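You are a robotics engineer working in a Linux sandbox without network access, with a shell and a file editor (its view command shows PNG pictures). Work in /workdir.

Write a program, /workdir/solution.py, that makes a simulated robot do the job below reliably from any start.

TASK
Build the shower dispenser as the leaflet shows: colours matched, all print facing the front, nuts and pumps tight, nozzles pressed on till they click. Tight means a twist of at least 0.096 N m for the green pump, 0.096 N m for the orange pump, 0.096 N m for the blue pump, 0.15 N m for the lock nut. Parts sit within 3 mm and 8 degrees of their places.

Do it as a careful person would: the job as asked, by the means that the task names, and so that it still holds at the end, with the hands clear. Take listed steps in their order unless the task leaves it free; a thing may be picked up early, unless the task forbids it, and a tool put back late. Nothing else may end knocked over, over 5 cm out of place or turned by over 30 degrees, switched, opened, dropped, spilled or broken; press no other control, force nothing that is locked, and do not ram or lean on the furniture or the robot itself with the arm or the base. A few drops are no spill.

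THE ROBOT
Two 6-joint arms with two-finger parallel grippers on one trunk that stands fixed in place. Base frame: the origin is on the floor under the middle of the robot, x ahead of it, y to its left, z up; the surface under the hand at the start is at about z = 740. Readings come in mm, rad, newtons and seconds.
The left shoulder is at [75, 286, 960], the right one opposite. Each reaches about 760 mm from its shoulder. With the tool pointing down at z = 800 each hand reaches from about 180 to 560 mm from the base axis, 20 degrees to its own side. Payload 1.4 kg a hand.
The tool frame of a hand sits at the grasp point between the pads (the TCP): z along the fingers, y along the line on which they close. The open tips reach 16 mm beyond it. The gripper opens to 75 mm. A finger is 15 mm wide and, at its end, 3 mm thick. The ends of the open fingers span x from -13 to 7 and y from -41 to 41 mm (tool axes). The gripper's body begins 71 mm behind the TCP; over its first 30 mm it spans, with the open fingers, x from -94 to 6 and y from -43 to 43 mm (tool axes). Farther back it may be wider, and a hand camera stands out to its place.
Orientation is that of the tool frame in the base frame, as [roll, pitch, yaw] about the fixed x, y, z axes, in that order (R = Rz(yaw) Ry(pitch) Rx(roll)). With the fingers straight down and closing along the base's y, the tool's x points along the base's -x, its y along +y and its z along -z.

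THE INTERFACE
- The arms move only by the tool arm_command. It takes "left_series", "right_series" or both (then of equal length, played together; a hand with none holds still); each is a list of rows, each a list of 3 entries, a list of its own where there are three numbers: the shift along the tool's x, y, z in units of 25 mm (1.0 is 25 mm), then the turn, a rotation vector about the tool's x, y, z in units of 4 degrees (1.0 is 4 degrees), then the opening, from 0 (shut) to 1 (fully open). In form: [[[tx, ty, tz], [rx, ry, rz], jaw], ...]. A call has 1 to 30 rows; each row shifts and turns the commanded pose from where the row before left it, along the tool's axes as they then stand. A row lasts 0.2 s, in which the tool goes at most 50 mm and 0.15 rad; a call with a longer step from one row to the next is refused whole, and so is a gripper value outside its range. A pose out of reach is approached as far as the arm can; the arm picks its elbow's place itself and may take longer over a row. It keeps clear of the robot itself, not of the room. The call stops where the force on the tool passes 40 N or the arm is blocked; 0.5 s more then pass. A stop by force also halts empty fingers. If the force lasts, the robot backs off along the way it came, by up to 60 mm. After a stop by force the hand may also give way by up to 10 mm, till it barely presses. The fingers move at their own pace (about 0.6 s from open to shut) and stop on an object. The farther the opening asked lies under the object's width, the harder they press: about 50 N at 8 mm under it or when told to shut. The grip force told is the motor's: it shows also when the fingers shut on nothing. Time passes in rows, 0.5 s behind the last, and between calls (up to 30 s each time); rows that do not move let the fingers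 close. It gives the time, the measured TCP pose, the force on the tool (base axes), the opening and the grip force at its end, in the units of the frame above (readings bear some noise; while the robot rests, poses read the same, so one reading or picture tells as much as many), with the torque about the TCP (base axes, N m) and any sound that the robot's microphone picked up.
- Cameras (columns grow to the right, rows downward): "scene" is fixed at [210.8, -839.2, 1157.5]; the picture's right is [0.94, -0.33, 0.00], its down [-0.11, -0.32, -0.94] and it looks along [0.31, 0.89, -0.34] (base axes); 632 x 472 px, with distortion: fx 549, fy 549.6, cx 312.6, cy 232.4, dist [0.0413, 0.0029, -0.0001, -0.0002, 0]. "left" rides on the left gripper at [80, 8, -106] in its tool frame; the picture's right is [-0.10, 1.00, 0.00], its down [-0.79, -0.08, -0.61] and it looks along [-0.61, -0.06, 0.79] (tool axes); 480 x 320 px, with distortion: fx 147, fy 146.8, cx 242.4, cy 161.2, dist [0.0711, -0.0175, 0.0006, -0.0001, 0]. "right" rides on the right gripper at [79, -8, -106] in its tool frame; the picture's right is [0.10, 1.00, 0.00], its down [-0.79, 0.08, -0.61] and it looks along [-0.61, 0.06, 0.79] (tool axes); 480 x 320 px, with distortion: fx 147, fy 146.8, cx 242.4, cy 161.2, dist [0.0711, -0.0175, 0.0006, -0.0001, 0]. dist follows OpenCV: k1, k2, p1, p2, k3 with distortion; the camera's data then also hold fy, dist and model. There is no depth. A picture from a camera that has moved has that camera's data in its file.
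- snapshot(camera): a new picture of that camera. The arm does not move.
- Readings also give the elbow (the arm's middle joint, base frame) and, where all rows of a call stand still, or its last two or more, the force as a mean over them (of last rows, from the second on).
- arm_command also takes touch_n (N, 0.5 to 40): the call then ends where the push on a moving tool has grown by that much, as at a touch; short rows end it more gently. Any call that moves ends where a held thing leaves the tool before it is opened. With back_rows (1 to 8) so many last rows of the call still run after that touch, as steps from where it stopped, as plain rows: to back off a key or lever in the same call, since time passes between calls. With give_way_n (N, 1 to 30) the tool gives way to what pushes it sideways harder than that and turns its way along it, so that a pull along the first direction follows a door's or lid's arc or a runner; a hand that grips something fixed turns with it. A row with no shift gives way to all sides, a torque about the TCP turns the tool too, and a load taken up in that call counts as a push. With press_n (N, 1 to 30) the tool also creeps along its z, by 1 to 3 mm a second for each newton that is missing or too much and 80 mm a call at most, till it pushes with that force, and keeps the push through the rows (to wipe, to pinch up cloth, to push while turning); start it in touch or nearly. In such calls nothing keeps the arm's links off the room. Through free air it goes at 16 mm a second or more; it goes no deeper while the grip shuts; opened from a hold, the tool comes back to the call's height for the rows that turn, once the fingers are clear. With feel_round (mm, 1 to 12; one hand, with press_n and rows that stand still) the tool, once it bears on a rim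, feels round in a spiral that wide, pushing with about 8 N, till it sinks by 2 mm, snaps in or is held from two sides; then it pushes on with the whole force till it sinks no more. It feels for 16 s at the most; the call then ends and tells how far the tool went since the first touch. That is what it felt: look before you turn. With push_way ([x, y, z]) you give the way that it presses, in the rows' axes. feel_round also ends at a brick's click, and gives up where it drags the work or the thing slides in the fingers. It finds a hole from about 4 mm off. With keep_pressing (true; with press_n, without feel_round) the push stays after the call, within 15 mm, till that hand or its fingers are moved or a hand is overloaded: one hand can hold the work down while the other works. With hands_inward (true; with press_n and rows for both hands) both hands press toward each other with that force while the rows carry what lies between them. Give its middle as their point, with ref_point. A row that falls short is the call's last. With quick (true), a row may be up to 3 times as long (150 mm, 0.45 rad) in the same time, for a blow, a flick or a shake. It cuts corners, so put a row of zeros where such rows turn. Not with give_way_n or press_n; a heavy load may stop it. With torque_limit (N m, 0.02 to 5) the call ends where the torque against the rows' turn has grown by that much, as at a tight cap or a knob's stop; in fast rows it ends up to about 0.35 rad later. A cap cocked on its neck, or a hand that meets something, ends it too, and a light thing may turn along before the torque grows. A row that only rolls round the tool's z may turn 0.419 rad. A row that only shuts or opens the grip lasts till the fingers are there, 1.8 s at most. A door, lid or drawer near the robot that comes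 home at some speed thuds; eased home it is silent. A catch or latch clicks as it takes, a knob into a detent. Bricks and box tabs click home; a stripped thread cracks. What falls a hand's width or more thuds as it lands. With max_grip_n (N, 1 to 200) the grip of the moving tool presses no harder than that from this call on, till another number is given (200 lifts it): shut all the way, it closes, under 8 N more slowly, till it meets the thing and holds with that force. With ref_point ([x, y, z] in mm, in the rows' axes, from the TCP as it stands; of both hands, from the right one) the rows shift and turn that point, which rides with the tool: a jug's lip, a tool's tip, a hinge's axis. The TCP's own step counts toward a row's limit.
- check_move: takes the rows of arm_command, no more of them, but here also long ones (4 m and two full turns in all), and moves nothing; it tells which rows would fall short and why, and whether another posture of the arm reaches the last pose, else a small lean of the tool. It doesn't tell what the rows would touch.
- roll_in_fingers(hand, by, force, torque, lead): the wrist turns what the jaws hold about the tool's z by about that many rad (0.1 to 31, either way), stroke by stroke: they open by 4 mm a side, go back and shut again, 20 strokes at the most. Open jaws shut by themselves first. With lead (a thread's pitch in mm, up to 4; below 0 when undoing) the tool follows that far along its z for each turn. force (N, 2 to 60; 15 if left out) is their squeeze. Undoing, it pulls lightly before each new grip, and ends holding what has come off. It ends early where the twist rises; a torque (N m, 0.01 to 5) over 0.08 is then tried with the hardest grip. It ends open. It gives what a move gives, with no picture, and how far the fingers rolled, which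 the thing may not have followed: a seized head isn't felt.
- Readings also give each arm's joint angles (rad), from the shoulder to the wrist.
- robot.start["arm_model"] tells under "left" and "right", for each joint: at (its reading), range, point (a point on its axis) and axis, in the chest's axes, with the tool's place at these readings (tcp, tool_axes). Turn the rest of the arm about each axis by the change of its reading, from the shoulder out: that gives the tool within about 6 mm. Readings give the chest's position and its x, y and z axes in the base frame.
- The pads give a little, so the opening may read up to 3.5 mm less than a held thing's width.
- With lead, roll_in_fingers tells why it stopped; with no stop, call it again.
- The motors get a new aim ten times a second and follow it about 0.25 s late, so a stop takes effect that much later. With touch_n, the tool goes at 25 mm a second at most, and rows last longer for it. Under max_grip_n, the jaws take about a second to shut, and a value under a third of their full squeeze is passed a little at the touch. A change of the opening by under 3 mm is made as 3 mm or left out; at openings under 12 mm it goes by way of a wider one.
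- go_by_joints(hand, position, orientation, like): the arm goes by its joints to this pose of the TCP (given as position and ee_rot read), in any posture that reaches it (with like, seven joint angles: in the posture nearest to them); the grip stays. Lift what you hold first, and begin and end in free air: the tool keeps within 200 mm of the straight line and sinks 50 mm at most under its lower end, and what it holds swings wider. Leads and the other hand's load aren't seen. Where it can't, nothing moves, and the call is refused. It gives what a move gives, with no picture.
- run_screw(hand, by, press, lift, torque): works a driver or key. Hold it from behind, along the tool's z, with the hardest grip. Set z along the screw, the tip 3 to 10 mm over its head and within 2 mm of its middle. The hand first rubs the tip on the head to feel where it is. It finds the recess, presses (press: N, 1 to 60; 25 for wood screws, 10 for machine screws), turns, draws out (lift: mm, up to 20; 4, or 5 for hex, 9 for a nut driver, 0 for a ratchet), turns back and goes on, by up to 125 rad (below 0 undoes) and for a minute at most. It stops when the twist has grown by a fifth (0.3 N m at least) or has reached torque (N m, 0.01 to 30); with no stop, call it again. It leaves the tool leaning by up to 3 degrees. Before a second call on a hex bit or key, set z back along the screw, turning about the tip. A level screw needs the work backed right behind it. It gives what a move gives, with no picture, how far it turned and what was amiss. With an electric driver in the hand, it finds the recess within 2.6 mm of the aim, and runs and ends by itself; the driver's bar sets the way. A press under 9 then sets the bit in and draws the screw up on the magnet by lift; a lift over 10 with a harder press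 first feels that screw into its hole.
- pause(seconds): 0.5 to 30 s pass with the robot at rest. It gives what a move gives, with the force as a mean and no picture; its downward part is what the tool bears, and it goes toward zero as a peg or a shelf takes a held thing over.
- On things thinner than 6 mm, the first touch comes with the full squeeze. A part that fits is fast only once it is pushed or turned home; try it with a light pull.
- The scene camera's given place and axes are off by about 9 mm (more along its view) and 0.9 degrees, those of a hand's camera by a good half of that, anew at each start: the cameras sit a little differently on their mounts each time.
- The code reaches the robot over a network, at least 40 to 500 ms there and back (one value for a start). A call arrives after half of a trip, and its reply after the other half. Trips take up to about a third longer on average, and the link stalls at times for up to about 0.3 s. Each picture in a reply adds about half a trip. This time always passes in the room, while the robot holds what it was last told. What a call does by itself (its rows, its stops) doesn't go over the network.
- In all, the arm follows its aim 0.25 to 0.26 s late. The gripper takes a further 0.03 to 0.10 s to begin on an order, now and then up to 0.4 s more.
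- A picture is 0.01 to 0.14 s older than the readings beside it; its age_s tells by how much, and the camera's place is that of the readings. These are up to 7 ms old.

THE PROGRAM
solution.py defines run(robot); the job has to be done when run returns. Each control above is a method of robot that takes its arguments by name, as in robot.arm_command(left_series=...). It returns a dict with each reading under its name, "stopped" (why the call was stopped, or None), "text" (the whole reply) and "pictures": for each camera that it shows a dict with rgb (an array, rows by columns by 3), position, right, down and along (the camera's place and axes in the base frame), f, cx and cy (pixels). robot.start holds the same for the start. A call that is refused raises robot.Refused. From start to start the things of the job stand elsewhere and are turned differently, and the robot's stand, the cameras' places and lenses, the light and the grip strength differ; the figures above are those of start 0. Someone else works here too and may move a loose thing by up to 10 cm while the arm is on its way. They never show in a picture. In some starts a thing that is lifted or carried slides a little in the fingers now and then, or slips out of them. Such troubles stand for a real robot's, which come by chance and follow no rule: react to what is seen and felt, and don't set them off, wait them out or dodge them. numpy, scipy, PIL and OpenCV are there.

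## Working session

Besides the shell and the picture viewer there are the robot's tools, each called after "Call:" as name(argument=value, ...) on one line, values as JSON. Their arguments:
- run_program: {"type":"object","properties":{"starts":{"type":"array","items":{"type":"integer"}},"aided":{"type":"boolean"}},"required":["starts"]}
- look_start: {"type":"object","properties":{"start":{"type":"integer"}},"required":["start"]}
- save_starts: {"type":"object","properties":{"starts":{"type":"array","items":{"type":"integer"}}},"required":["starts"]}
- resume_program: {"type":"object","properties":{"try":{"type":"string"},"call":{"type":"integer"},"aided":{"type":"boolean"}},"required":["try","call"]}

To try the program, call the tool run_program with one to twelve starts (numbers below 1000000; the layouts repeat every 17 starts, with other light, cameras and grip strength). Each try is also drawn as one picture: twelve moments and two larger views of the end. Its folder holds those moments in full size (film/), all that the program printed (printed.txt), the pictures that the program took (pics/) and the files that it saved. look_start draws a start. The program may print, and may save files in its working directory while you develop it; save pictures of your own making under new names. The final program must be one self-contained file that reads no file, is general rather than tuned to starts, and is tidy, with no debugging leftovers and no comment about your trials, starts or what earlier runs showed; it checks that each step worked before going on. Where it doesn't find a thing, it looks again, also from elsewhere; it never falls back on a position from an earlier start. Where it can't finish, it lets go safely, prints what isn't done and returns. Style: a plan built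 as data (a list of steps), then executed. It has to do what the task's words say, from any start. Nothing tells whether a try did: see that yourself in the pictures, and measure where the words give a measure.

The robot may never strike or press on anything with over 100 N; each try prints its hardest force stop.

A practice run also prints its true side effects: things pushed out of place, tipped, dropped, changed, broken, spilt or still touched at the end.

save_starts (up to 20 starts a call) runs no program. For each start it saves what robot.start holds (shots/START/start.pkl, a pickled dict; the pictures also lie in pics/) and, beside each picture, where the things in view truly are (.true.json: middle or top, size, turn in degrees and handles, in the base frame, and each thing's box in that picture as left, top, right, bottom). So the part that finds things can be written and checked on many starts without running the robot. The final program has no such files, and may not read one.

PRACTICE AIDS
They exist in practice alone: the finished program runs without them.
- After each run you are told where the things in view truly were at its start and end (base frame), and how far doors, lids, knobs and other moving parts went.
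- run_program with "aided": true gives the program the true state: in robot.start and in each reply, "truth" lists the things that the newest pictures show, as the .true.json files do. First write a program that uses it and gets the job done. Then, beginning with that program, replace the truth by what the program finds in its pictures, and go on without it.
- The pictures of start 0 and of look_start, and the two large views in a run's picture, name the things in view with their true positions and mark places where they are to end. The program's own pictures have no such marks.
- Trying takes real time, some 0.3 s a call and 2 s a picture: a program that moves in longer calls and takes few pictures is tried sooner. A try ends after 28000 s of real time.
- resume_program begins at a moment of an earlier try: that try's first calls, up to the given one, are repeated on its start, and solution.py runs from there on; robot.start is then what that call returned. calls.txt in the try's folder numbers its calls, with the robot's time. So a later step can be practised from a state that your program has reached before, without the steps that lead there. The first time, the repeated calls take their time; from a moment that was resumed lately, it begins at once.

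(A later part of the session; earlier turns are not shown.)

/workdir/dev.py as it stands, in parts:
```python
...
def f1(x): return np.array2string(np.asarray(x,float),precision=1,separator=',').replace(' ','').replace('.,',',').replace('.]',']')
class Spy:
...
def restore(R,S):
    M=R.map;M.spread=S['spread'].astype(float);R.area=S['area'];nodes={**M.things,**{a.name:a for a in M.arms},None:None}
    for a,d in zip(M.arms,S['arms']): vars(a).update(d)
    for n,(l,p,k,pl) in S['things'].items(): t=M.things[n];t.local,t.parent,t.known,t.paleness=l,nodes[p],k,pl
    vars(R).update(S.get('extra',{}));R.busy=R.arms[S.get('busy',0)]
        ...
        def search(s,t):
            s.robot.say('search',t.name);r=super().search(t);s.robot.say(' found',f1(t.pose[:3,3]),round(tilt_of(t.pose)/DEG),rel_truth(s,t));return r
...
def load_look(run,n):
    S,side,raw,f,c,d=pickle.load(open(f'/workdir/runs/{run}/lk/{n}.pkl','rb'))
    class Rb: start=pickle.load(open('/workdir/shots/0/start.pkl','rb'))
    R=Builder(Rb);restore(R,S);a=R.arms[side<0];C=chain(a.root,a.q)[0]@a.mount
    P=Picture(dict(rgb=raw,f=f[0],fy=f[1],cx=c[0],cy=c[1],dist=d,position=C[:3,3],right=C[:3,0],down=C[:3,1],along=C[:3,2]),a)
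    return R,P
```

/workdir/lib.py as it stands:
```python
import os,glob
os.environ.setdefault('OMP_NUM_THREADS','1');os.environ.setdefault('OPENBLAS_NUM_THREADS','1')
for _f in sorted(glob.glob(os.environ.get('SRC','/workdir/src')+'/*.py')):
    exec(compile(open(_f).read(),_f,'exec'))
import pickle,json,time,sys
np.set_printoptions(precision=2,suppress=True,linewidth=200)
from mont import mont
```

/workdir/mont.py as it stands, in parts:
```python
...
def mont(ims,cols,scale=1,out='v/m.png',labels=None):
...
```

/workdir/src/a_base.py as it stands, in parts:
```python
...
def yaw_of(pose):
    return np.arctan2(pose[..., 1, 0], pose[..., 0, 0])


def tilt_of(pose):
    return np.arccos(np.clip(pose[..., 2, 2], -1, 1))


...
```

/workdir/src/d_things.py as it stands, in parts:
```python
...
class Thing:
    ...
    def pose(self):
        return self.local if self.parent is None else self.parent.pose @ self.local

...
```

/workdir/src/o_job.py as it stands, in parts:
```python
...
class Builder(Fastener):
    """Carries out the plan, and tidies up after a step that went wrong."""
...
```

```bash
cd /workdir; ls runs | tail -8; grep -v " look \| ease miss\| grip \| stroke " runs/022_start1/log.txt | cut -c1-220 | head -120
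```

```text
020_start16
021_start16
022_start0
022_start1
022_start13
022_start15
022_start16
022_start8
[33|56] unknown []
[33|56] == state 33 survey
[33|56] STEP stand
[33|56] == state 33 done stand
[33|56] STEP green flask
[33|56] take green flask right [554.5,-208.2,740] head 52 pitch 25 w 22.9
[41|92] insert green flask
[46|104]  scrub (1.5, 3) miss [0.1,-0.6,4] [-0.1,-0.2,0.1]
[50|108] == state 50 done green flask
[50|108] STEP orange flask
[50|108] take orange flask right [237.9,94.2,740.4] head 95 pitch 25 w 22.9
[58|125] insert orange flask
[68|140] == state 68 done orange flask
[68|140] STEP blue flask
[68|140] take blue flask right [526.5,5.5,740] head -5 pitch 35 w 22.9
[76|156] insert blue flask
[88|175] == state 88 done blue flask
[88|175] STEP green nameplate
[88|175] take green nameplate right [348.3,55.9,743.9] head 0 pitch 50 w 50
[96|193] insert green nameplate
[102|206]  scrub (1.0, 0.5) miss [5.1,3.1,7] [0.9,-1.7,-0.1]
[103|209]  scrub (2.0, 0.5) miss [5.6,2.9,7.2] [0.6,-1.8,-0.3]
[113|223] == state 113 done green nameplate
[113|223] STEP orange nameplate
[113|223] take orange nameplate right [347.9,206.3,743.8] head 1 pitch 50 w 50
[121|243] insert orange nameplate
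[129|258]  scrub (1.0, 0.5) miss [2.1,-0,6.4] [-0.2,-1.6,0.3]
[130|262]  scrub (2.0, 0.5) miss [2.2,-0,6.2] [-0.3,-1.6,0.2]
[138|273] == state 138 done orange nameplate
[138|273] STEP blue nameplate
[138|273] take blue nameplate right [348.2,130.5,744] head 0 pitch 50 w 50
[146|291] insert blue nameplate
[154|304] == state 154 done blue nameplate
[154|304] STEP bar
[154|304] take bar right [274.2,-150.6,750] head 90 pitch 20 w 40
[162|317] insert bar
[170|333]  scrub (1.0, 0.5) miss [4.3,1.1,8.6] [0.4,-1.3,-0.2]
[171|336]  scrub (2.0, 0.5) miss [3.7,0.3,8.7] [0.4,-1.2,-0.2]
[176|346]  scrub (1.5, 3) miss [1.6,1.5,11.7] [0.7,-0.8,-0.5]
[177|350]  scrub (3, 6) miss [1.5,1.6,11.3] [0.8,-0.8,-0.4]
[178|353]  scrub (3, 10) miss [1.6,0.4,10.4] [0.7,-0.9,-0.6]
[179|355] TROUBLE bar the bar did not go all the way down ['set_in', 'push_home']
[179|355] == state 179 trouble
[179|355] STEP bar
[181|357] insert bar
[190|374]  scrub (1.5, 3) miss [0.8,0.5,11] [0.4,-0.8,-0.2]
[191|378]  scrub (3, 6) miss [1,0.3,10.5] [0.3,-0.9,-0.3]
[192|382]  scrub (3, 10) miss [0.8,0.3,9.9] [0.2,-0.7,-0.3]
[193|383] TROUBLE bar the bar did not go all the way down ['set_in', 'push_home']
[193|383] == state 193 trouble
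[193|383] STEP bar
[195|385] insert bar
[207|403] == state 207 done bar
[207|403] STEP first nut
[207|403] take first nut right [231,-379.7,740] head -88 pitch 10 w 21.4
[215|423] insert first nut
[221|436]  scrub (1.0, 0.5) miss [1.1,-0.1,7.8] [0.2,-0.9,-0.1]
[222|439]  scrub (2.0, 0.5) miss [-0.6,-0.2,5.2] [0.3,-0.2,-0.1]
[226|446]  scrub (1.0, 0.5) miss [2.4,1.7,7.7] [0.7,-1.1,0]
[227|450]  scrub (2.0, 0.5) miss [-1.3,-0.5,3.9] [0.3,-0.2,0]
[230|454]  winding right 0 -127.5 232.5
[249|531] == state 249 done first nut
[249|531] STEP second nut
[249|531] take second nut right [283.2,-304.6,740.1] head 46 pitch 10 w 21.4
[257|546] insert second nut
[269|565]  winding right 0 -165.0 225.0
[288|644] == state 288 done second nut
[288|644] STEP green pump
[288|644] take green pump right [505.5,-474.2,749.9] head -18 pitch 30 w 31.8
[297|662] insert green pump
[306|677] insert green pump
[316|696]  scrub (1.0, 0.5) miss [12.5,8.7,25] [2.2,-4.5,0.4]
[317|700]  scrub (2.0, 0.5) miss [12.5,8.9,25] [2.1,-4.5,0.4]
[331|718]  winding right 0 -135.0 232.5
[339|751] !! arm_command stopped in row 19 (right hand): the held thing left the tool; the commanded pose is now the measured one ['stopped in row 19 (right hand): the held thing left the tool; the commanded pose is now 
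[339|751] TROUBLE green pump the right arm was stopped: stopped in row 19 (right hand): the held thing left the tool; the commanded pose is now the measured one ['screw_on', 'screw_down', 'stroke', 'stroke', 'send']
[339|751] == state 339 trouble
[340|752] STEP green pump
[340|752]  winding right 0 -135.0 232.5
[350|774] == state 350 done green pump
[350|774] STEP orange pump
[350|774] take orange pump right [505.3,-364.5,749.8] head -1 pitch 30 w 31.8
[358|790] insert orange pump
[363|799] insert orange pump
[375|819]  winding right 0 -142.5 232.5
[388|860] == state 388 done orange pump
[388|860] STEP blue pump
[388|860] take blue pump right [505.5,-419.4,750] head -12 pitch 30 w 31.8
[397|877] insert blue pump
[404|889] insert blue pump
[414|908]  scrub (1.0, 0.5) miss [15.8,3.7,24.2] [1,-4.5,0]
[415|912]  scrub (2.0, 0.5) miss [16,3.4,24] [1,-4.7,0.1]
[427|930]  scrub (1.0, 0.5) miss [8.3,1.6,6.1] [0.5,-2,0.2]
[428|934]  scrub (2.0, 0.5) miss [8.1,2.3,5.8] [0.8,-1.9,0.3]
[440|950]  winding right 0 -157.5 232.5
[453|992] == state 453 done blue pump
[453|992] STEP green nozzle
[453|992] take green nozzle right [316.7,-366.6,740] head -3 pitch 10 w 21.2
[461|1006] insert green nozzle
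[465|1016]  scrub (1.0, 0.5) miss [4.7,3.3,7.7] [0.6,-1.3,0.2]
[466|1020]  scrub (2.0, 0.5) miss [-0.2,1.8,5.6] [0.2,-0.2,0.3]
[474|1033]  scrub (1.0, 0.5) miss [0.1,0.5,5.8] [0.1,-0.4,0.1]
[475|1037]  scrub (2.0, 0.5) miss [-1,0.8,5.2] [0.1,0,0.1]
[481|1047]  scrub (1.0, 0.5) miss [-0.4,-0.2,5.6] [0.2,0,0]
[482|1051]  scrub (2.0, 0.5) miss [-1.1,0.7,5.3] [0.2,0,0.2]
[488|1062]  scrub (1.0, 0.5) miss [0.3,1.4,5.6] [0.1,-0.4,0.2]
[489|1065]  scrub (2.0, 0.5) miss [-0.2,1.1,5.1] [0.3,-0,0.2]
[491|1068] !! arm_command None ['heard: snap']
[495|1072] == state 495 done green nozzle
[495|1072] STEP orange nozzle
[495|1072] take orange nozzle right [399.3,-436.7,739.9] head -7 pitch 30 w 21.2
[503|1087] insert orange nozzle
[509|1100]  scrub (1.0, 0.5) miss [6.2,2.2,7.8] [0.4,-1.6,-0]
[510|1103]  scrub (2.0, 0.5) miss [6.9,3.6,8.2] [0.7,-1.7,0.2]
[514|1111]  scrub (1.0, 0.5) miss [-1,0.6,5.1] [-0.1,0.1,0.1]
[517|1116] !! arm_command None ['heard: snap']
[521|1120] == state 521 done orange nozzle
[521|1120] STEP blue nozzle
[521|1120] take blue nozzle right [396.2,-342.1,740] head -11 pitch 20 w 21.2
[529|1133] insert blue nozzle
```

View /workdir/runs/022_start1/film.png

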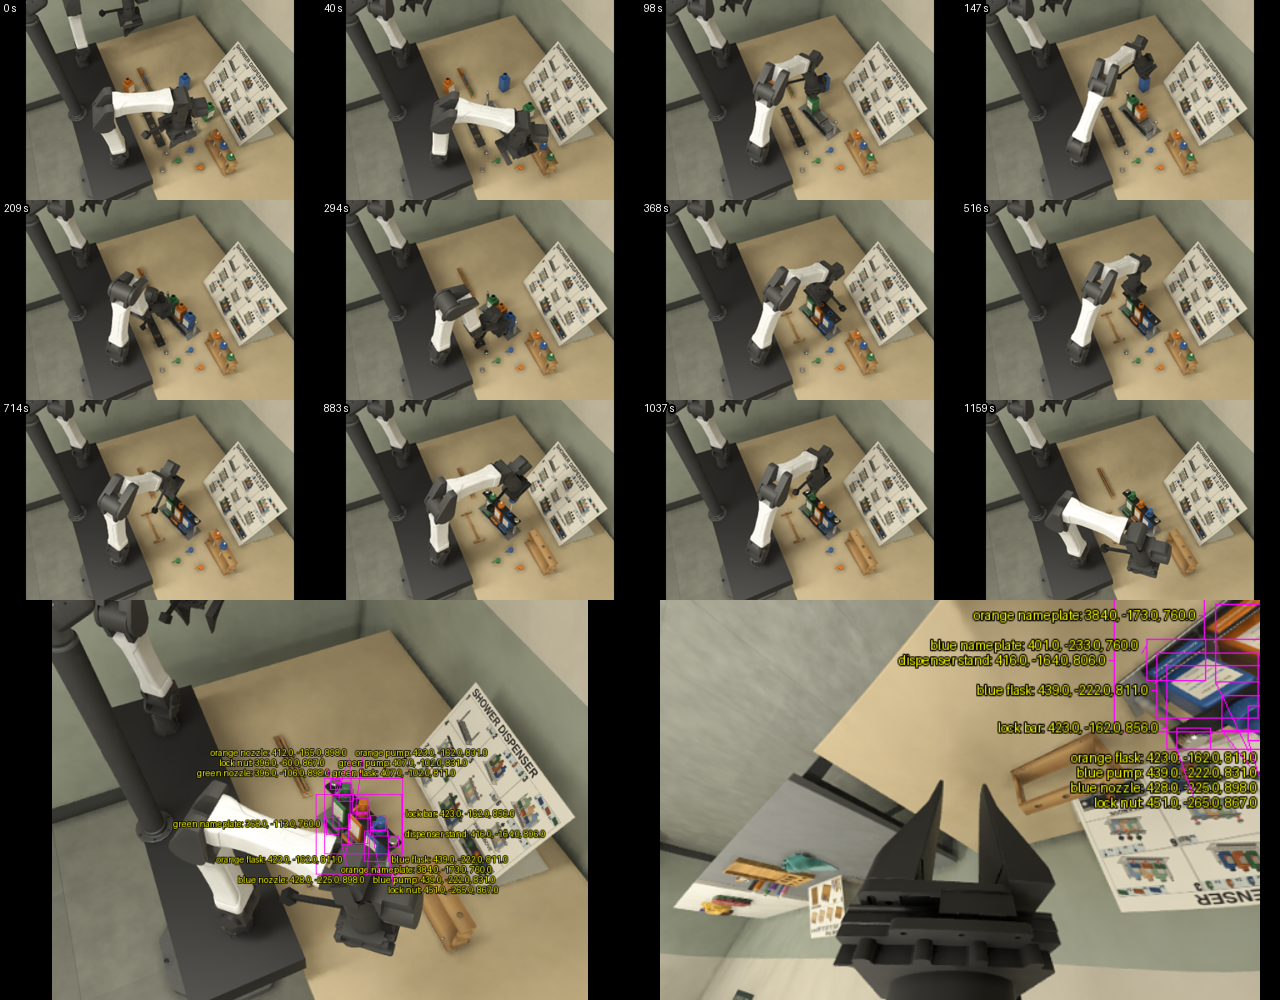

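```bash
cd /workdir; ls -l --time-style=+%H:%M runs/022_*/log.txt; tail -qn1 runs/022_*/log.txt; cut -c1-250 runs/022_start8/log.txt | sed -n '16,200p' | grep -v " ease miss\| grip "
```

```text
-rw-r--r-- 1 agent agent 46634 13:35 runs/022_start0/log.txt
-rw-r--r-- 1 agent agent 40453 13:30 runs/022_start1/log.txt
-rw-r--r-- 1 agent agent 24500 12:44 runs/022_start13/log.txt
-rw-r--r-- 1 agent agent  1064 12:06 runs/022_start15/log.txt
-rw-r--r-- 1 agent agent  5745 12:13 runs/022_start16/log.txt
-rw-r--r-- 1 agent agent 12401 12:21 runs/022_start8/log.txt
[630|1280] END cpu 103.850033854 pics 195
[545|1159] END cpu 75.393967606 pics 166
[371|690] END cpu 58.052127338 pics 118
[33|55] END cpu 34.222766828 pics 14
[103|198] END cpu 34.667378126 pics 40
[205|359] END cpu 49.808738392 pics 83
[33|56] == state 33 survey
[33|56] STEP stand
[33|56] take second nut right [448.9,-43,739.9] head 83 pitch 10 w 21.4
[35|83]  look r snut:.90 true[-164.7,56.3,8]y-121t0 err[-0.7,0.4,0.3] bad onam
[40|90]  look r snut:.67 true[-168.8,57.5,49]y-121t1 err[0.8,1.1,-1] bad onam bnam
[40|90] set_down second nut [360,-127.7,740] -30 0
[42|94]  look r snut:.57 true[-281.1,94.1,32]y-174t1 err[1.1,0.8,-1.2] bad bnoz
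[47|101]  look r snut:.55 true[-280.1,92.3,8]y-175t0 err[6.2,-1.3,0.3] bad bfla
[47|101] slide [572,75.2,62.2] -> [482,70,-90]
[47|101]  hold left 24 of 44 to [552,84] -30
[50|111]  look l stand:.82  bad
[59|128]  look l stand:.60  bad gpum bpum onoz fnut snut
[59|128]  slid est [553.1,98.7] -29 true [556,102,740] -28
[59|128] == state 59 slid
[59|128] slide [553.1,98.7,-28.6] -> [482,70,-90]
[59|128]  hold left 23 of 23 to [482,70] -90
[62|138]  look l stand:.79  bad
[70|154]  look l stand:.82  bad bpum
[70|154]  slid est [500.3,80] -85 true [503,82,740] -85
[70|154] == state 70 slid
[70|154] == state 70 done stand
[70|154] STEP green flask
[70|154] take green flask left [749,351,740] head -18 pitch 65 w 22.9
[72|160]  look l gfla:.90 true[-248.4,269.7,65]y-113t0 err[2.4,4.1,-1.9] bad
[76|166]  look l gfla:.93 true[-248.4,270.7,107]y-113t0 err[2.9,5.9,0.5] bad
[76|166] set_down green flask [285,82.3,740] 0 0
[78|171]  look l gfla:.87 true[-23.2,-218.8,89]y175t1 err[1.8,0.8,1.8] bad snut
[83|178]  look l gfla:.89 true[-20.7,-214,65]y175t0 err[1.9,0.9,0.8] bad snut
[83|178] take green flask left [286.1,79.9,740] head 14 pitch 25 w 22.9
[85|184]  look l gfla:.68 true[-20.7,-214,65]y175t0 err[-0.2,0.9,0.8] bad snut
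[90|191]  look l gfla:.67 true[-20.7,-214,110]y175t0 err[-0.9,1.5,1.2] bad gpum snut
[92|196]  look l stand:.80 gfla:.67 true[-60.9,4.3,110]y91t1 err[0.9,1.9,-0.4] bad bpum snut
[92|196] insert green flask
[94|199]  look l stand:.81 gfla:.52 true[-61.6,7.4,98]y91t1 err[1.8,0.9,-0.5] bad snut
[96|202]  look l stand:.77 gfla:.58 true[-63.8,5.6,95]y91t0 err[1.6,1.2,-0.4] bad snut
[98|205]  look l stand:.79 gfla:.54 true[-62.7,6.5,96]y91t1 err[1.1,1.2,0] bad bpum snut
[104|214]  look l stand:.82 gfla:.68 true[-62.6,7.5,71]y91t0 err[0.7,0.8,0.3] bad snut
[104|214] == state 104 done green flask
[104|214] STEP orange flask
[104|214] take orange flask left [331,387.9,740.3] head -16 pitch 25 w 22.9
[106|218]  look l ofla:.69 true[-319.7,-142.7,65]y-5t0 err[-0.5,1.8,-0.1] bad snut
[110|224]  look l ofla:.00 true[-320.6,-141.6,97]y-4t0 err[-0,1.6,12.6] bad opum
[111|224]  look l ofla:.72 true[-320.6,-141.6,97]y-4t0 err[-0.6,1.7,1.1] bad
[113|229]  look l stand:.79 gfla:.65 ofla:.59 true[2.7,7.8,108]y0t0 err[0.8,0.6,0.5] bad
[113|229] insert orange flask
[115|232]  look l stand:.76 gfla:.79 ofla:.50 true[-0.5,6.1,94]y0t1 err[0.6,0.5,-0.4] bad
[117|235]  look l stand:.77 gfla:.74 ofla:.57 true[-0.2,9.1,98]y0t0 err[1.2,0.7,-0.3] bad
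[119|238]  look l stand:.78 gfla:.84 ofla:.60 true[-2.5,6.2,96]y0t1 err[1.3,0.5,0] bad
[121|241]  look l stand:.76 gfla:.86 ofla:.53 true[-0.3,8.1,97]y0t0 err[0.8,1.1,-0.3] bad
[127|250]  look l stand:.78 gfla:.88 ofla:.57 true[-0.4,7.1,71]y0t0 err[0.9,1.1,-0.3] bad
[127|250] == state 127 done orange flask
[127|250] STEP blue flask
[127|250] take blue flask left [593.2,323,740.2] head 68 pitch 50 w 22.9
[129|254]  look l bfla:.90 true[-233.1,111.7,65]y-102t0 err[-1.9,1.9,-0] bad
[133|260]  look l bfla:.89 true[-233.2,110.7,105]y-102t0 err[-1.4,2.3,1.4] bad
[136|270]  look l stand:.92 ofla:.75 bfla:.72 true[62.6,4.6,106]y90t1 err[1.5,1.2,-0.2] bad snut
[136|270] insert blue flask
[138|272]  look l stand:.76 ofla:.79 bfla:.70 true[62.8,6.6,98]y90t1 err[1.2,0.3,-0] bad snut
[140|276]  look l stand:.77 ofla:.78 bfla:.73 true[60.8,6.7,99]y90t1 err[1.7,0.9,-0.5] bad snut
[146|285]  look l stand:.84 ofla:.69 bfla:.77 true[60.9,7.7,71]y90t0 err[1.3,0.2,-0.4] bad
[146|285] == state 146 done blue flask
[146|285] STEP green nameplate
[146|285] take green nameplate left [447.8,253.3,743.9] head 0 pitch 50 w 50
[148|291]  look l gnam:.89 true[-177,-37.7,18]y-5t0 err[-0.4,0.7,-0.1] bad ofla
[152|297]  look l gnam:.90 true[-177,-37.7,62]y-5t0 err[-0.5,2.5,0.7] bad bpum
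[154|300]  look l stand:.61 gfla:.91 ofla:.71 bfla:.79 gnam:.78 true[-60.3,-34.9,46]y0t1 err[0.2,2.2,-0.4] bad gpum
[154|300] insert green nameplate
[156|303]  look l stand:.61 gfla:.91 ofla:.83 bfla:.77 gnam:.58 true[-62.3,-34.7,36]y0t1 err[0.3,1.9,-0.4] bad
[158|309]  scrub (1.0, 0.5) miss [5.3,-0.6,7.2] [-0.3,-1.5,0.3]
[159|313]  scrub (2.0, 0.5) miss [5.2,-0.1,6.8] [-0.2,-1.5,0.5]
[161|314]  look l stand:.63 gfla:.91 ofla:.87 bfla:.79 gnam:.55 true[-64.3,-34.5,37]y1t1 err[0.7,2.6,-1.2] bad
[162|316] !! arm_command stopped in row 8 (left hand): the held thing left the tool; the commanded pose is now the measured one ['stopped in row 8 (left hand): the held thing left the tool; the commanded pose is now the measured one']
[162|316] TROUBLE green nameplate the left arm was stopped: stopped in row 8 (left hand): the held thing left the tool; the commanded pose is now the measured one ['set_in', 'bring', 'insert', 'insert', 'line_up', 'settle', 'ease', 'ease', 'follow', 
[162|316] == state 162 trouble
[163|317] STEP green nameplate
[165|320]  look l stand:.59 gfla:.87 ofla:.73 bfla:.80 gnam:.00 true[-62.2,-33.7,25]y-1t12 err[1.2,1.9,20.9] bad
[166|320]  look l gnam:.00 true[-62.2,-33.7,25]y-1t12 err[1.2,1.9,21] bad stand
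[167|320]  look l gnam:.00 true[-62.2,-33.7,25]y-1t12 err[1.2,1.9,21] bad stand
[167|320] TROUBLE green nameplate the green nameplate is not seen in the fingers ['set_in', 'bring', 'approach', 'check_hold']
[167|320] == state 167 trouble
[167|320] set_down green nameplate [510,262.3,740] -90 0
[169|325]  look l gnam:.00 true[-62.2,-33.7,25]y-1t12 err[-118.4,58.5,14.2] bad stand ofla
[170|325]  look l gnam:.00 true[-62.2,-33.7,25]y-1t12 err[-118.5,58.6,14.2] bad stand ofla
[170|325] set_down green nameplate [510,262.3,740] -90 0
[172|327]  look l gnam:.00 true[-62.2,-33.7,25]y-1t12 err[-118.2,58.3,13.1] bad ofla
[173|327]  look l gnam:.00 true[-62.2,-33.7,25]y-1t12 err[-118.2,58.2,13.2] bad ofla
[173|327] set_down green nameplate [510,262.3,740] -90 0
[175|329]  look l gnam:.00 true[-62.2,-33.7,25]y-1t12 err[-118.4,58.2,13.2] bad ofla
[176|329]  look l gnam:.00 true[-62.2,-33.7,25]y-1t12 err[-118.4,58.1,13.1] bad ofla
[176|329] set_down green nameplate [510,262.3,740] -90 0
[178|332]  look l gnam:.00 true[-62.2,-33.7,25]y-1t12 err[-118.5,58.2,13] bad ofla
[179|332]  look l gnam:.00 true[-62.2,-33.7,25]y-1t12 err[-118.5,58.1,13] bad ofla
[179|332] STEP green nameplate
[181|336]  look l stand:.57 gfla:.87 ofla:.78 bfla:.83 gnam:.62 true[-62.2,-33.7,25]y-1t12 err[0.8,-6.4,-4.7] bad
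[181|336] insert green nameplate
[183|339]  look l stand:.76 gfla:.99 ofla:.82 bfla:.85 gnam:.00 true[-62.2,-33.7,25]y-1t12 err[-0.7,2.2,13] bad
[184|339]  look l gnam:.00 true[-62.2,-33.7,25]y-1t12 err[-0.7,2.2,13] bad
[185|339]  look l gnam:.48 true[-62.2,-33.7,25]y-1t12 err[-0.8,-0.3,-8.1] bad
[187|343]  look l stand:.79 gfla:.97 ofla:.78 bfla:.84 gnam:.00 true[-62.2,-33.7,25]y-1t12 err[-0.7,-1.1,7.2] bad
[188|343]  look l gnam:.00 true[-62.2,-33.7,25]y-1t12 err[-0.7,-1.1,7.1] bad
[189|343]  look l gnam:.62 true[-62.2,-33.7,25]y-1t12 err[0,-0.8,-3.3] bad
[191|347]  look l stand:.76 gfla:.97 ofla:.83 bfla:.85 gnam:.00 true[-62.2,-33.7,25]y-1t12 err[0.9,-0.1,11.1] bad gpum
[192|347]  look l gnam:.00 true[-62.2,-33.7,25]y-1t12 err[0.9,-0.2,11.1] bad gpum
[193|347]  look l gnam:.57 true[-62.2,-33.7,25]y-1t12 err[1.8,-9.9,-4.2] bad
[195|351]  look l stand:.74 gfla:.98 ofla:.76 bfla:.85 gnam:.00 true[-62.2,-33.7,25]y-1t12 err[-0.5,2.5,11] bad
[196|351]  look l gnam:.00 true[-62.2,-33.7,25]y-1t12 err[-0.5,2.5,11] bad
[197|351]  look l gnam:.00 true[-62.2,-33.7,25]y-1t12 err[-0.5,2.6,11.1] bad
[197|351] TROUBLE green nameplate the green nameplate is not seen in the fingers ['set_in', 'bring', 'insert', 'insert', 'line_up', 'check_hold']
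[197|351] == state 197 trouble
[197|351] STEP green nameplate
[199|355]  look l stand:.79 gfla:.88 ofla:.83 bfla:.82 gnam:.00 true[-62.2,-33.7,25]y-1t12 err[1.6,0.7,21.7] bad
[200|355]  look l gnam:.00 true[-62.2,-33.7,25]y-1t12 err[1.6,0.6,21.7] bad
[201|355]  look l gnam:.53 true[-62.2,-33.7,25]y-1t12 err[2.1,1.9,-6.4] bad
[201|355] insert green nameplate
[203|359]  look l stand:.88 gfla:.93 ofla:.81 bfla:.86 gnam:.00 true[-62.2,-33.7,25]y-1t12 err[0.6,1.3,10.4] bad
[204|359]  look l gnam:.00 true[-62.2,-33.7,25]y-1t12 err[0.6,1.3,10.4] bad
[205|359]  look l gnam:.00 true[-62.2,-33.7,25]y-1t12 err[0.6,1.3,10.4] bad
[205|359] TROUBLE green nameplate the green nameplate is not seen in the fingers ['set_in', 'bring', 'insert', 'insert', 'line_up', 'check_hold']
[205|359] == state 205 trouble
[205|359] END cpu 49.808738392 pics 83
```

```bash
cd /workdir; cut -c1-200 runs/022_start16/log.txt | sed -n '18,200p' | grep -v " ease miss" | sed -n '1,8p;34,60p'; echo; cut -c1-200 runs/022_start13/log.txt | sed -n '18,48p' | grep -v " ease miss"; tail -5 runs/022_start16/calls.txt | cut -c1-200; grep -h "^9[0-9]\b\|^8[5-9]\b" runs/022_start16/calls.txt | cut -c1-150 | head -12
```

```text
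[33|57] slide [369.1,-43.2,-93.1] -> [412,-56,-90]
[33|57]  hold right 7 of 7 to [412,-56] -90
[35|80]  look r stand:.77  bad gnoz snut
[37|85]  grip [0] -> 14.6 52.1
[41|92]  grip [23.6] -> 23.5 0.2
[43|94]  look r stand:.78  bad
[43|94]  slid est [404.1,-52] -89 true [405,-51,740] -89
[43|94] == state 43 slid
[83|172]  look l stand:.75 gfla:.62 ofla:.87 true[0.1,8,71]y-1t0 err[-0.3,0.7,0.2] bad
[83|172] == state 83 done orange flask
[83|172] STEP blue flask
[83|172] take blue flask left [451.7,330.1,740.2] head 2 pitch 25 w 22.9
[85|176]  look l bfla:.81 true[-380.1,53.6,65]y61t0 err[-1.4,1,0] bad
[87|180]  grip [0] -> 22.7 52.2
[89|182]  look l bfla:.72 true[-380.1,53.6,109]y61t0 err[-1.2,1.8,0.2] bad
[90|186] !! arm_command stopped in row 6 (left hand): the held thing left the tool; the commanded pose is now the measured one ['heard: thud', 'stopped in row 6 (left hand): the held thing left the to
[90|186] TROUBLE blue flask the left arm was stopped: stopped in row 6 (left hand): the held thing left the tool; the commanded pose is now the measured one ['set_in', 'bring', 'approach', 'travel', '
[90|186] == state 90 trouble
[91|187] STEP blue flask
[93|191]  look l stand:.94 ofla:.74 bfla:.00 true[-321.3,159.6,23]y-125t90 err[386,-153.1,89.8] bad
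[94|191]  look l bfla:.00 true[-321.3,159.6,23]y-125t90 err[385.8,-153.6,86.1] bad
[95|191]  look l bfla:.00 true[-321.3,159.6,23]y-125t90 err[385.7,-153.6,85.9] bad
[95|191] TROUBLE blue flask the blue flask is not seen in the fingers ['set_in', 'bring', 'approach', 'check_hold']
[95|191] == state 95 trouble
[95|191] STEP blue flask
[97|194]  look l stand:.95 ofla:.70 bfla:.00 true[-321.3,159.6,23]y-125t90 err[384.7,-151.6,87.2] bad
[98|194]  look l bfla:.00 true[-321.3,159.6,23]y-125t90 err[384.7,-151.5,87.3] bad
[99|194]  look l bfla:.00 true[-321.3,159.6,23]y-125t90 err[384.7,-151.5,87.3] bad
[99|194] TROUBLE blue flask the blue flask is not seen in the fingers ['set_in', 'bring', 'approach', 'check_hold']
[99|194] == state 99 trouble
[99|194] STEP blue flask
[101|198]  look l stand:.96 ofla:.74 bfla:.00 true[-321.3,159.6,23]y-125t90 err[385,-151.2,87.7] bad
[102|198]  look l bfla:.00 true[-321.3,159.6,23]y-125t90 err[384.9,-151.1,87.7] bad
[103|198]  look l bfla:.00 true[-321.3,159.6,23]y-125t90 err[384.9,-151.1,87.7] bad
[103|198] TROUBLE blue flask the blue flask is not seen in the fingers ['set_in', 'bring', 'approach', 'check_hold']

[33|54] slide [467.1,-43.7,89.8] -> [440,-42,-90]
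[33|54]  hold left 37 of 44 to [440,-42] -61
[36|85]  look l stand:.83  bad
[38|89]  grip [0] -> 14.5 49.7
[41|100] !! arm_command stopped in row 18 (left hand): the held thing left the tool; the commanded pose is now the measured one ['stopped in row 18 (left hand): the held thing left the tool; the comma
[41|100] TROUBLE stand the left arm was stopped: stopped in row 18 (left hand): the held thing left the tool; the commanded pose is now the measured one ['slide_stand', 'slide_along', 'slide_along', '
[41|100] == state 41 trouble
[42|101] STEP stand
[42|101] slide [458.1,-56.9,-62.8] -> [440,-42,-90]
[42|101]  hold right 10 of 10 to [440,-42] -90
[46|114]  look r stand:-1.00  bad
[46|114] search stand
[46|114]  found [451.8,-17.5,740] 0 
[46|114]  slid est [451.8,-17.5] -26 true [454,-17,740] -26
[46|114] == state 46 slid
[46|114] slide [451.8,-17.5,-26.3] -> [440,-42,-90]
[46|114]  hold right 18 of 18 to [440,-42] -90
[48|118]  look r stand:.74  bad gnam bnam
[50|122]  grip [0] -> 14.5 50.2
[54|130]  grip [23.5] -> 23.5 0.0
[56|132]  look r stand:.78  bad
[56|132]  slid est [461.5,-30.9] -89 true [463,-31,740] -89
[56|132] == state 56 slid
[56|132] == state 56 done stand
[56|132] STEP green flask
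[56|132] take green flask left [403.6,150.8,740.1] head -3 pitch 25 w 22.9
[59|142]  look l gfla:.78 true[-182,-55.8,65]y41t0 err[-0.1,0.4,0.3] bad
99 195.5 s snapshot
100 198.5 s arm_command
101 198.8 s snapshot
102 199.4 s snapshot
103 199.9 s snapshot
85 176.3 s snapshot
86 179.4 s arm_command
87 180.5 s arm_command
88 182.1 s arm_command
89 182.3 s snapshot
90 185.7 s arm_command
91 186.6 s go_by_joints
92 191.2 s arm_command
93 191.5 s snapshot
94 192.1 s snapshot
95 192.5 s snapshot
96 194.0 s arm_command
```

```bash
cd /workdir; ls runs/022_start16 runs/022_start16/film; python3 -c "
from lib import *
import glob
f=sorted(glob.glob('runs/022_start16/film/*'));print(f)
mont([cv2.imread(x) for x in f[-5:-1]],2)"; cat mont.py lk.py
```

```text
runs/022_start16:
calls.txt
film
film.png
lk
log.txt
pics
printed.txt
solution.py
st

runs/022_start16/film:
00_0s.png
01_15s.png
02_28s.png
03_49s.png
04_80s.png
05_93s.png
06_107s.png
07_120s.png
08_136s.png
09_165s.png
10_186s.png
11_200s.png
['runs/022_start16/film/00_0s.png', 'runs/022_start16/film/01_15s.png', 'runs/022_start16/film/02_28s.png', 'runs/022_start16/film/03_49s.png', 'runs/022_start16/film/04_80s.png', 'runs/022_start16/film/05_93s.png', 'runs/022_start16/film/06_107s.png', 'runs/022_start16/film/07_120s.png', 'runs/022_start16/film/08_136s.png', 'runs/022_start16/film/09_165s.png', 'runs/022_start16/film/10_186s.png', 'runs/022_start16/film/11_200s.png']
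import sys,pickle,cv2,numpy as np
def mont(ims,cols,scale=1,out='v/m.png',labels=None):
    ims=[cv2.resize(i,None,fx=scale,fy=scale,interpolation=cv2.INTER_CUBIC) for i in ims]
    H=max(i.shape[0] for i in ims);W=max(i.shape[1] for i in ims)
    rows=(len(ims)+cols-1)//cols
    M=np.zeros((rows*H,cols*W,3),np.uint8)
    for k,i in enumerate(ims):
        i=i.copy()
        if labels is not None: cv2.putText(i,str(labels[k]),(4,16),0,.55,(0,255,255),1,cv2.LINE_AA)
        M[k//cols*H:k//cols*H+i.shape[0],k%cols*W:k%cols*W+i.shape[1]]=i
    cv2.imwrite(out,M)
if __name__=='__main__':
    L=pickle.load(open(sys.argv[1]+'/log.pkl','rb'))
    idx=eval(sys.argv[2]);cols=int(sys.argv[3]);sc=float(sys.argv[4])
    crop=eval(sys.argv[5]) if len(sys.argv)>5 else None
    ims=[L[i]['pic']['rgb'][...,::-1] for i in idx]
    if crop: ims=[i[crop[1]:crop[3],crop[0]:crop[2]] for i in ims]
    mont(ims,cols,sc,labels=list(idx))
from dev import *
run=sys.argv[1];run=sorted(glob.glob(f'runs/{run}*'))[-1][5:];ns=eval(sys.argv[2]);sc=float(sys.argv[3]) if len(sys.argv)>3 else 1;crop=eval(sys.argv[4]) if len(sys.argv)>4 else (80,0,400,240)
ims=[]
for n in ns:
    R,P=load_look(run,n);ims.append(overlay(R.map,P,sc=2,crop=crop,hand=False))
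mont(ims,max(1,int(1400/(ims[0].shape[1]*sc))),sc,labels=ns)
```

```bash
cd /workdir; cat > lg.py <<'E'
import sys,re,glob
run=sorted(glob.glob(f'/workdir/runs/{sys.argv[1]}*'))[0];lo=int(sys.argv[2]);hi=int(sys.argv[3]);drop=sys.argv[4] if len(sys.argv)>4 else 'ease miss|== state|^ ?grip'
for l in open(run+'/log.txt'):
    m=re.match(r'\[(\d+)\|(\d+)\] (.*)',l)
    if not m: print(l.rstrip()[:200]);continue
    if not lo<=int(m[1])<=hi or re.search(drop,m[3]): continue
    s=m[3].split(' bad')[0].replace('; the commanded pose is now the measured one','')
    if s.startswith(' look'):
        w=s.split();k=[i for i,x in enumerate(w) if x.startswith('true')]
        s=' '+w[1]+' '+' '.join(x for i,x in enumerate(w[2:],2) if x.startswith(('stand','true','err')) or i+1 in k or i==len(w)-1)
    if s.startswith('!!'): s=s.split(' [')[0] if 'None' not in s else s
    print(m[1],s[:170])
E
python3 lg.py 022_start0 100 630 'ease miss|== state|^ ?grip|^ look|stroke' | head -110
```

```text
109 STEP orange flask
109 take orange flask left [555.9,228.8,740.1] head 63 pitch 50 w 22.9
119 insert orange flask
129 STEP blue flask
129 take blue flask left [298.3,278.5,740.2] head 77 pitch 35 w 22.9
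137 insert blue flask
145  scrub (1.0, 0.5) miss [3.5,-1.3,7.5] [-0.9,-1.1,0.2]
146  scrub (2.0, 0.5) miss [-0.3,-1.3,3.3] [-0.3,-0.1,0.2]
151 STEP green nameplate
151 take green nameplate left [398.6,156.1,743.9] head 0 pitch 50 w 50
159 insert green nameplate
167  scrub (1.0, 0.5) miss [3.1,-1.7,6.9] [-0.7,-1,0.2]
168  scrub (2.0, 0.5) miss [3.5,-0.5,7.1] [-0.4,-1.3,0.5]
178  scrub (1.0, 0.5) miss [3.6,-2.5,7] [-0.5,-1.2,0.3]
179  scrub (2.0, 0.5) miss [4.8,-0.6,6.9] [-0.4,-1.3,0.6]
183  scrub (1.0, 0.5) miss [2.2,-1.2,6.4] [-0.7,-0.6,0.2]
184  scrub (2.0, 0.5) miss [1.4,-3.2,5.9] [-0.8,-0.8,0]
194  scrub (1.0, 0.5) miss [3.7,-2,6.9] [-0.6,-0.7,0.2]
195  scrub (2.0, 0.5) miss [2.3,-1.5,5.8] [-0.5,-0.7,0.2]
203  scrub (1.0, 0.5) miss [3.7,-2.2,7] [-0.5,-1.2,0.4]
204  scrub (2.0, 0.5) miss [4.9,-2.2,7] [-0.8,-1.5,0.7]
214  scrub (1.0, 0.5) miss [2.5,-2.6,6.7] [-1,-0.9,0.3]
215  scrub (2.0, 0.5) miss [2.8,-4.9,6.5] [-1.4,-0.8,0]
216 TROUBLE green nameplate the green nameplate did not go in ['set_in', 'bring', 'insert', 'insert']
216 STEP green nameplate
218 insert green nameplate
228  scrub (1.0, 0.5) miss [2.6,-3.8,6.5] [-1.1,-1.1,0.2]
229  scrub (2.0, 0.5) miss [3.1,-3.1,6.7] [-1.1,-1.1,0.4]
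240  scrub (1.5, 3) miss [0.3,-1.8,1.6] [-0.4,-0.1,-0.2]
244 STEP orange nameplate
244 take orange nameplate left [399.4,309.3,743.7] head 0 pitch 45 w 50
252 insert orange nameplate
262  scrub (1.0, 0.5) miss [3.3,-2.2,6.3] [-0.5,-1,0.4]
263  scrub (2.0, 0.5) miss [3.5,-2.4,6.4] [-0.4,-1.3,0.3]
273  scrub (1.0, 0.5) miss [-0.8,-1.2,3] [-0.1,-0.1,-0.1]
278 STEP blue nameplate
278 take blue nameplate left [399,232.3,743.9] head 0 pitch 45 w 50
287 insert blue nameplate
297  scrub (1.0, 0.5) miss [2.8,-1.6,7.5] [-0.3,-0.8,0.2]
298  scrub (2.0, 0.5) miss [3.2,-0,7.6] [-0.1,-0.9,0.5]
312 STEP bar
312 take bar right [323.1,-49.3,750] head 90 pitch 20 w 40
321 insert bar
333 STEP first nut
333 take first nut right [404.1,-245.4,739.8] head 8 pitch 30 w 21.4
341 insert first nut
353  winding left 10 -225.0 150.0
379 STEP second nut
379 take second nut right [352.4,-226.7,740] head 21 pitch 10 w 21.4
388 insert second nut
398  winding right 0 -135.0 232.5
417 STEP green pump
417 take green pump right [553.6,-375.5,749.5] head -75 pitch 50 w 31.8
426 insert green pump
433 insert green pump
443  winding right 30 -247.5 150.0
457 STEP orange pump
457 take orange pump right [554.4,-264.9,750] head 77 pitch 50 w 31.8
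466 insert orange pump
475 insert orange pump
487  winding right 10 -135.0 210.0
500 STEP blue pump
500 take blue pump right [554.2,-320,749.8] head 70 pitch 50 w 31.8
509 insert blue pump
518 insert blue pump
528  scrub (1.0, 0.5) miss [-1.2,2,1.8] [0,-0.4,0.2]
531  winding right 10 -135.0 217.5
544 STEP green nozzle
544 take green nozzle right [473.4,-317.9,740.3] head -15 pitch 40 w 21.2
553 insert green nozzle
563  scrub (1.0, 0.5) miss [2.3,4.7,7] [1.2,-1.5,0.4]
564  scrub (2.0, 0.5) miss [2.9,5.9,7.1] [1.5,-1.6,0.4]
574  scrub (1.0, 0.5) miss [0,2.9,5.1] [0.7,-0.7,0.4]
575  scrub (2.0, 0.5) miss [-0.1,2.9,5] [0.9,-0.7,0.4]
578 !! arm_command stopped in row 4 (right hand): the arm was blocked
578 TROUBLE green nozzle the right arm was stopped: stopped in row 4 (right hand): the arm was blocked ['click_on', 'press_on', 'follow', 'send']
579 !! go_by_joints None ['stops so far: 1']
579 STEP green nozzle
580 !! arm_command None ['stops so far: 1']
581 insert green nozzle
582 !! arm_command None ['stops so far: 1']
584 !! arm_command None ['stops so far: 1']
586 !! arm_command None ['stops so far: 1']
588 !! arm_command None ['stops so far: 1']
590 !! arm_command None ['stops so far: 1']
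591 !! arm_command None ['stops so far: 1']
592 !! arm_command None ['stops so far: 1']
593 !! arm_command None ['stops so far: 1']
594 !! arm_command stopped in row 4 (right hand): the arm was blocked
594 TROUBLE green nozzle the right arm was stopped: stopped in row 4 (right hand): the arm was blocked ['click_on', 'press_on', 'follow', 'send']
595 !! go_by_joints None ['stops so far: 2']
595 set_down green nozzle [385.4,-212.1,740] -60 0
596 !! arm_command stopped in row 16 (right hand): the arm was blocked
597 !! go_by_joints None ['stops so far: 3']
597 set_down green nozzle [385.4,-212.1,740] -60 0
598 !! arm_command stopped in row 10 (right hand): the arm was blocked
599 !! go_by_joints None ['stops so far: 4']
599 set_down green nozzle [385.4,-212.1,740] -60 0
600 !! arm_command stopped in row 10 (right hand): the arm was blocked
601 !! go_by_joints None ['stops so far: 5']
601 set_down green nozzle [385.4,-212.1,740] -60 0
602 !! arm_command stopped in row 10 (right hand): the arm was blocked
603 !! go_by_joints None ['stops so far: 6']
603 STEP green nozzle
604 !! arm_command None ['stops so far: 6']
605 search stand
606 !! arm_command None ['heard: pop', 'stops so far: 6']
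607 !! arm_command None ['stops so far: 6']
609 !! arm_command None ['stops so far: 6']
611 !! arm_command None ['stops so far: 6']
```

View /workdir/runs/022_start0/film.png

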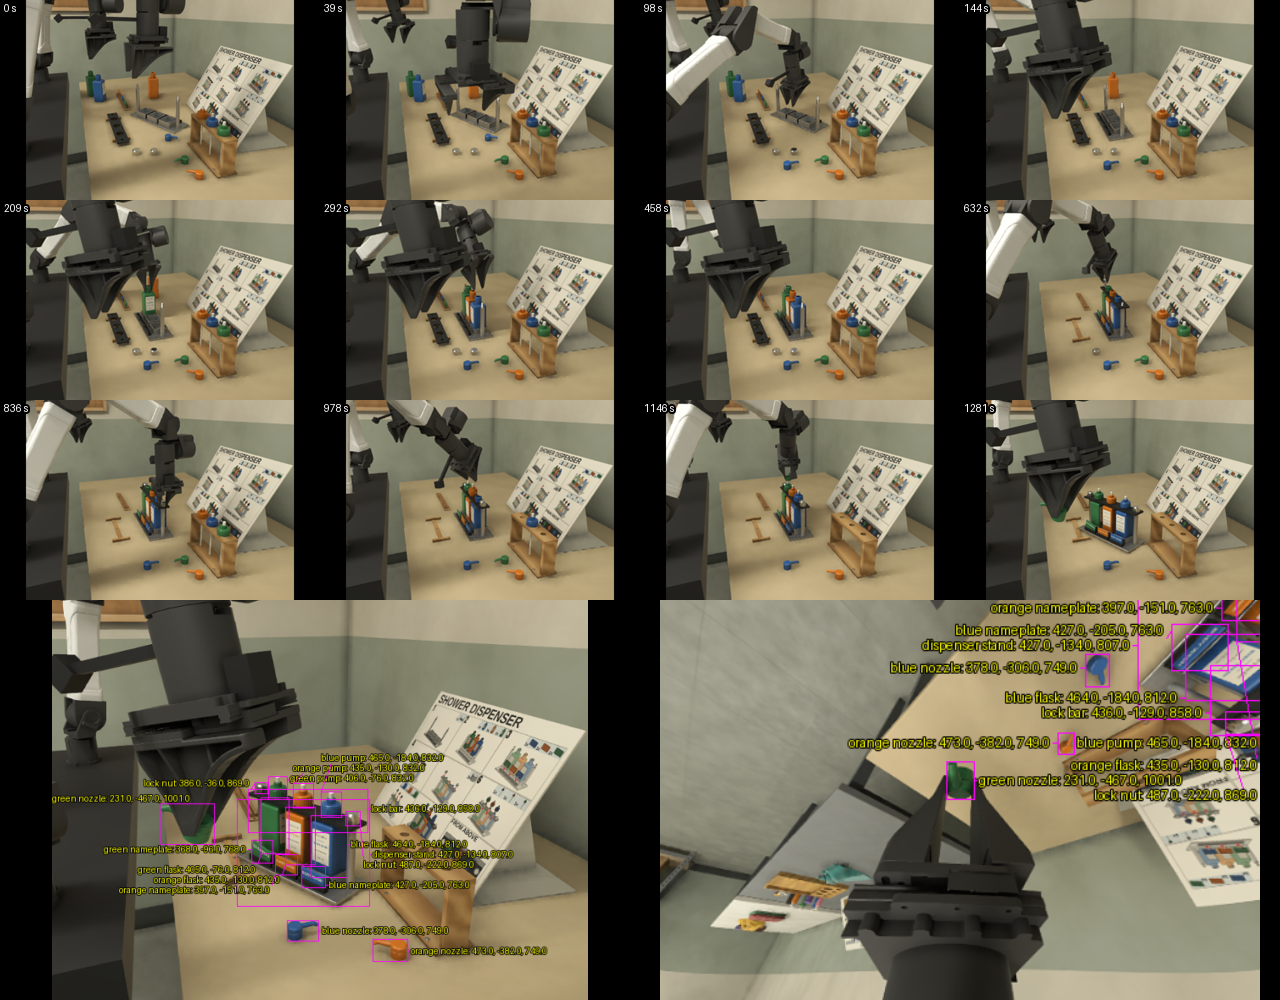

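```bash
cd /workdir; cat > t3.py <<'E'
from lay import *
def load_state(run,n):
    st=int(run.split('start')[1])%17
    class Rb: start=pickle.load(open(f'/workdir/shots/{st}/start.pkl','rb'))
    R=Builder(Rb);restore(R,pickle.load(open(f'runs/{run}/st/{n}.pkl','rb')));return R
if __name__=='__main__':
  for run,ns in(('022_start8',(33,104,146)),('022_start0',(33,109,151)),('022_start1',(33,88)),('022_start13',(33,)),('022_start15',(33,))):
    for n in ns:
        R=load_state(run,n);print(run,n,*[(c[0],round(yaw_of(R.things[c+' flask'].pose)/DEG),np.array(R.things[c+' flask'].paleness).tolist()) for c in COLOURS])
  for n,t in R.things.items(): print(n,t.known,f1(t.pose[:3,3]),round(yaw_of(t.pose)/DEG),round(tilt_of(t.pose)/DEG),end=' | ')
  ims=[]
  for run,n in(('022_start8',72),('022_start8',85),('022_start8',92),('022_start8',104),('022_start8',136),('022_start8',148)):
    R,P=load_look(run,n);ims.append(P.raw[...,::-1].copy())
  mont(ims,3,1,labels=[72,85,92,104,136,148])
E
python3 t3.py
```

```text
022_start8 33 ('g', 72, [[0, 0], [0, 0], [0, 133], [2, 83]]) ('o', 90, [[0, 0], [0, 0], [0, 0], [0, 146]]) ('b', 84, [[0, 0], [0, 0], [0, 280], [13, 135]])
022_start8 104 ('g', -85, [[0, 0], [0, 0], [0, 244], [12, 326]]) ('o', -91, [[70, 70], [0, 320], [0, 18], [0, 0]]) ('b', 84, [[0, 0], [0, 0], [0, 385], [13, 227]])
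022_start8 146 ('g', 6, [[0, 0], [0, 244], [18, 410], [0, 315]]) ('o', -85, [[350, 350], [0, 320], [0, 18], [0, 3]]) ('b', -85, [[0, 0], [0, 0], [0, 665], [24, 532]])
022_start0 33 ('g', 101, [[0, 0], [0, 0], [0, 0], [2, 105]]) ('o', 76, [[0, 0], [0, 0], [0, 108], [3, 86]]) ('b', 62, [[35, 35], [0, 0], [0, 35], [0, 140]])
022_start0 109 ('g', -91, [[0, 0], [0, 0], [0, 0], [48, 424]]) ('o', 78, [[0, 0], [0, 0], [0, 108], [8, 166]]) ('b', 62, [[35, 35], [0, 0], [0, 35], [0, 140]])
022_start0 151 ('g', -91, [[0, 0], [0, 0], [0, 0], [54, 432]]) ('o', -90, [[0, 0], [0, 0], [0, 108], [27, 284]]) ('b', -91, [[35, 35], [0, 0], [0, 35], [17, 252]])
022_start1 33 ('g', 7, [[0, 0], [0, 0], [12, 105], [0, 211]]) ('o', 20, [[105, 105], [4, 4], [0, 36], [0, 2]]) ('b', -169, [[147, 147], [7, 320], [0, 35], [0, 0]])
022_start1 88 ('g', -75, [[313, 313], [0, 0], [12, 105], [5, 325]]) ('o', -76, [[315, 315], [4, 4], [0, 36], [0, 2]]) ('b', -76, [[147, 147], [10, 728], [0, 223], [0, 0]])
022_start13 33 ('g', -48, [[154, 154], [11, 70], [0, 0], [0, 70]]) ('o', 136, [[35, 35], [0, 13], [0, 41], [0, 106]]) ('b', -111, [[63, 63], [2, 48], [0, 0], [0, 132]])
022_start15 33 ('g', 144, [[35, 35], [7, 210], [0, 91], [0, 0]]) ('o', 78, [[0, 0], [15, 105], [0, 70], [0, 136]]) ('b', 13, [[75, 75], [0, 0], [0, 105], [0, 49]])
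stand True [500,-19.7,740] -86 0 | bar True [222.6,-104.3,749.8] -90 0 | first nut True [281.3,-287.8,740] 97 0 | second nut True [241.8,-421.3,740] -157 0 | rack True [454,-373.8,740] -90 0 | holder True [298.9,173.7,740] -91 0 | cradle True [222.6,-104.3,739.8] -90 0 | leaflet True [605.3,-56.3,740] 88 0 | green flask True [222.9,246.1,759.4] 144 71 | green nameplate True [297,80.2,744] -90 0 | green pump True [453.1,-429.1,750] 178 0 | green nozzle True [355.5,-382.5,740] -73 0 | orange flask True [369.9,120.7,740] 78 0 | orange nameplate True [299.6,245.5,741.6] -90 11 | orange pump True [453.6,-319.1,750] 173 0 | orange nozzle True [289.6,-472.3,740] -108 0 | blue flask True [351.7,-176,740.2] 13 0 | blue nameplate True [300.6,152.5,744] -90 0 | blue pump True [453.5,-374,750] 130 0 | blue nozzle True [327.6,-236.9,740] -62 0 | 
```

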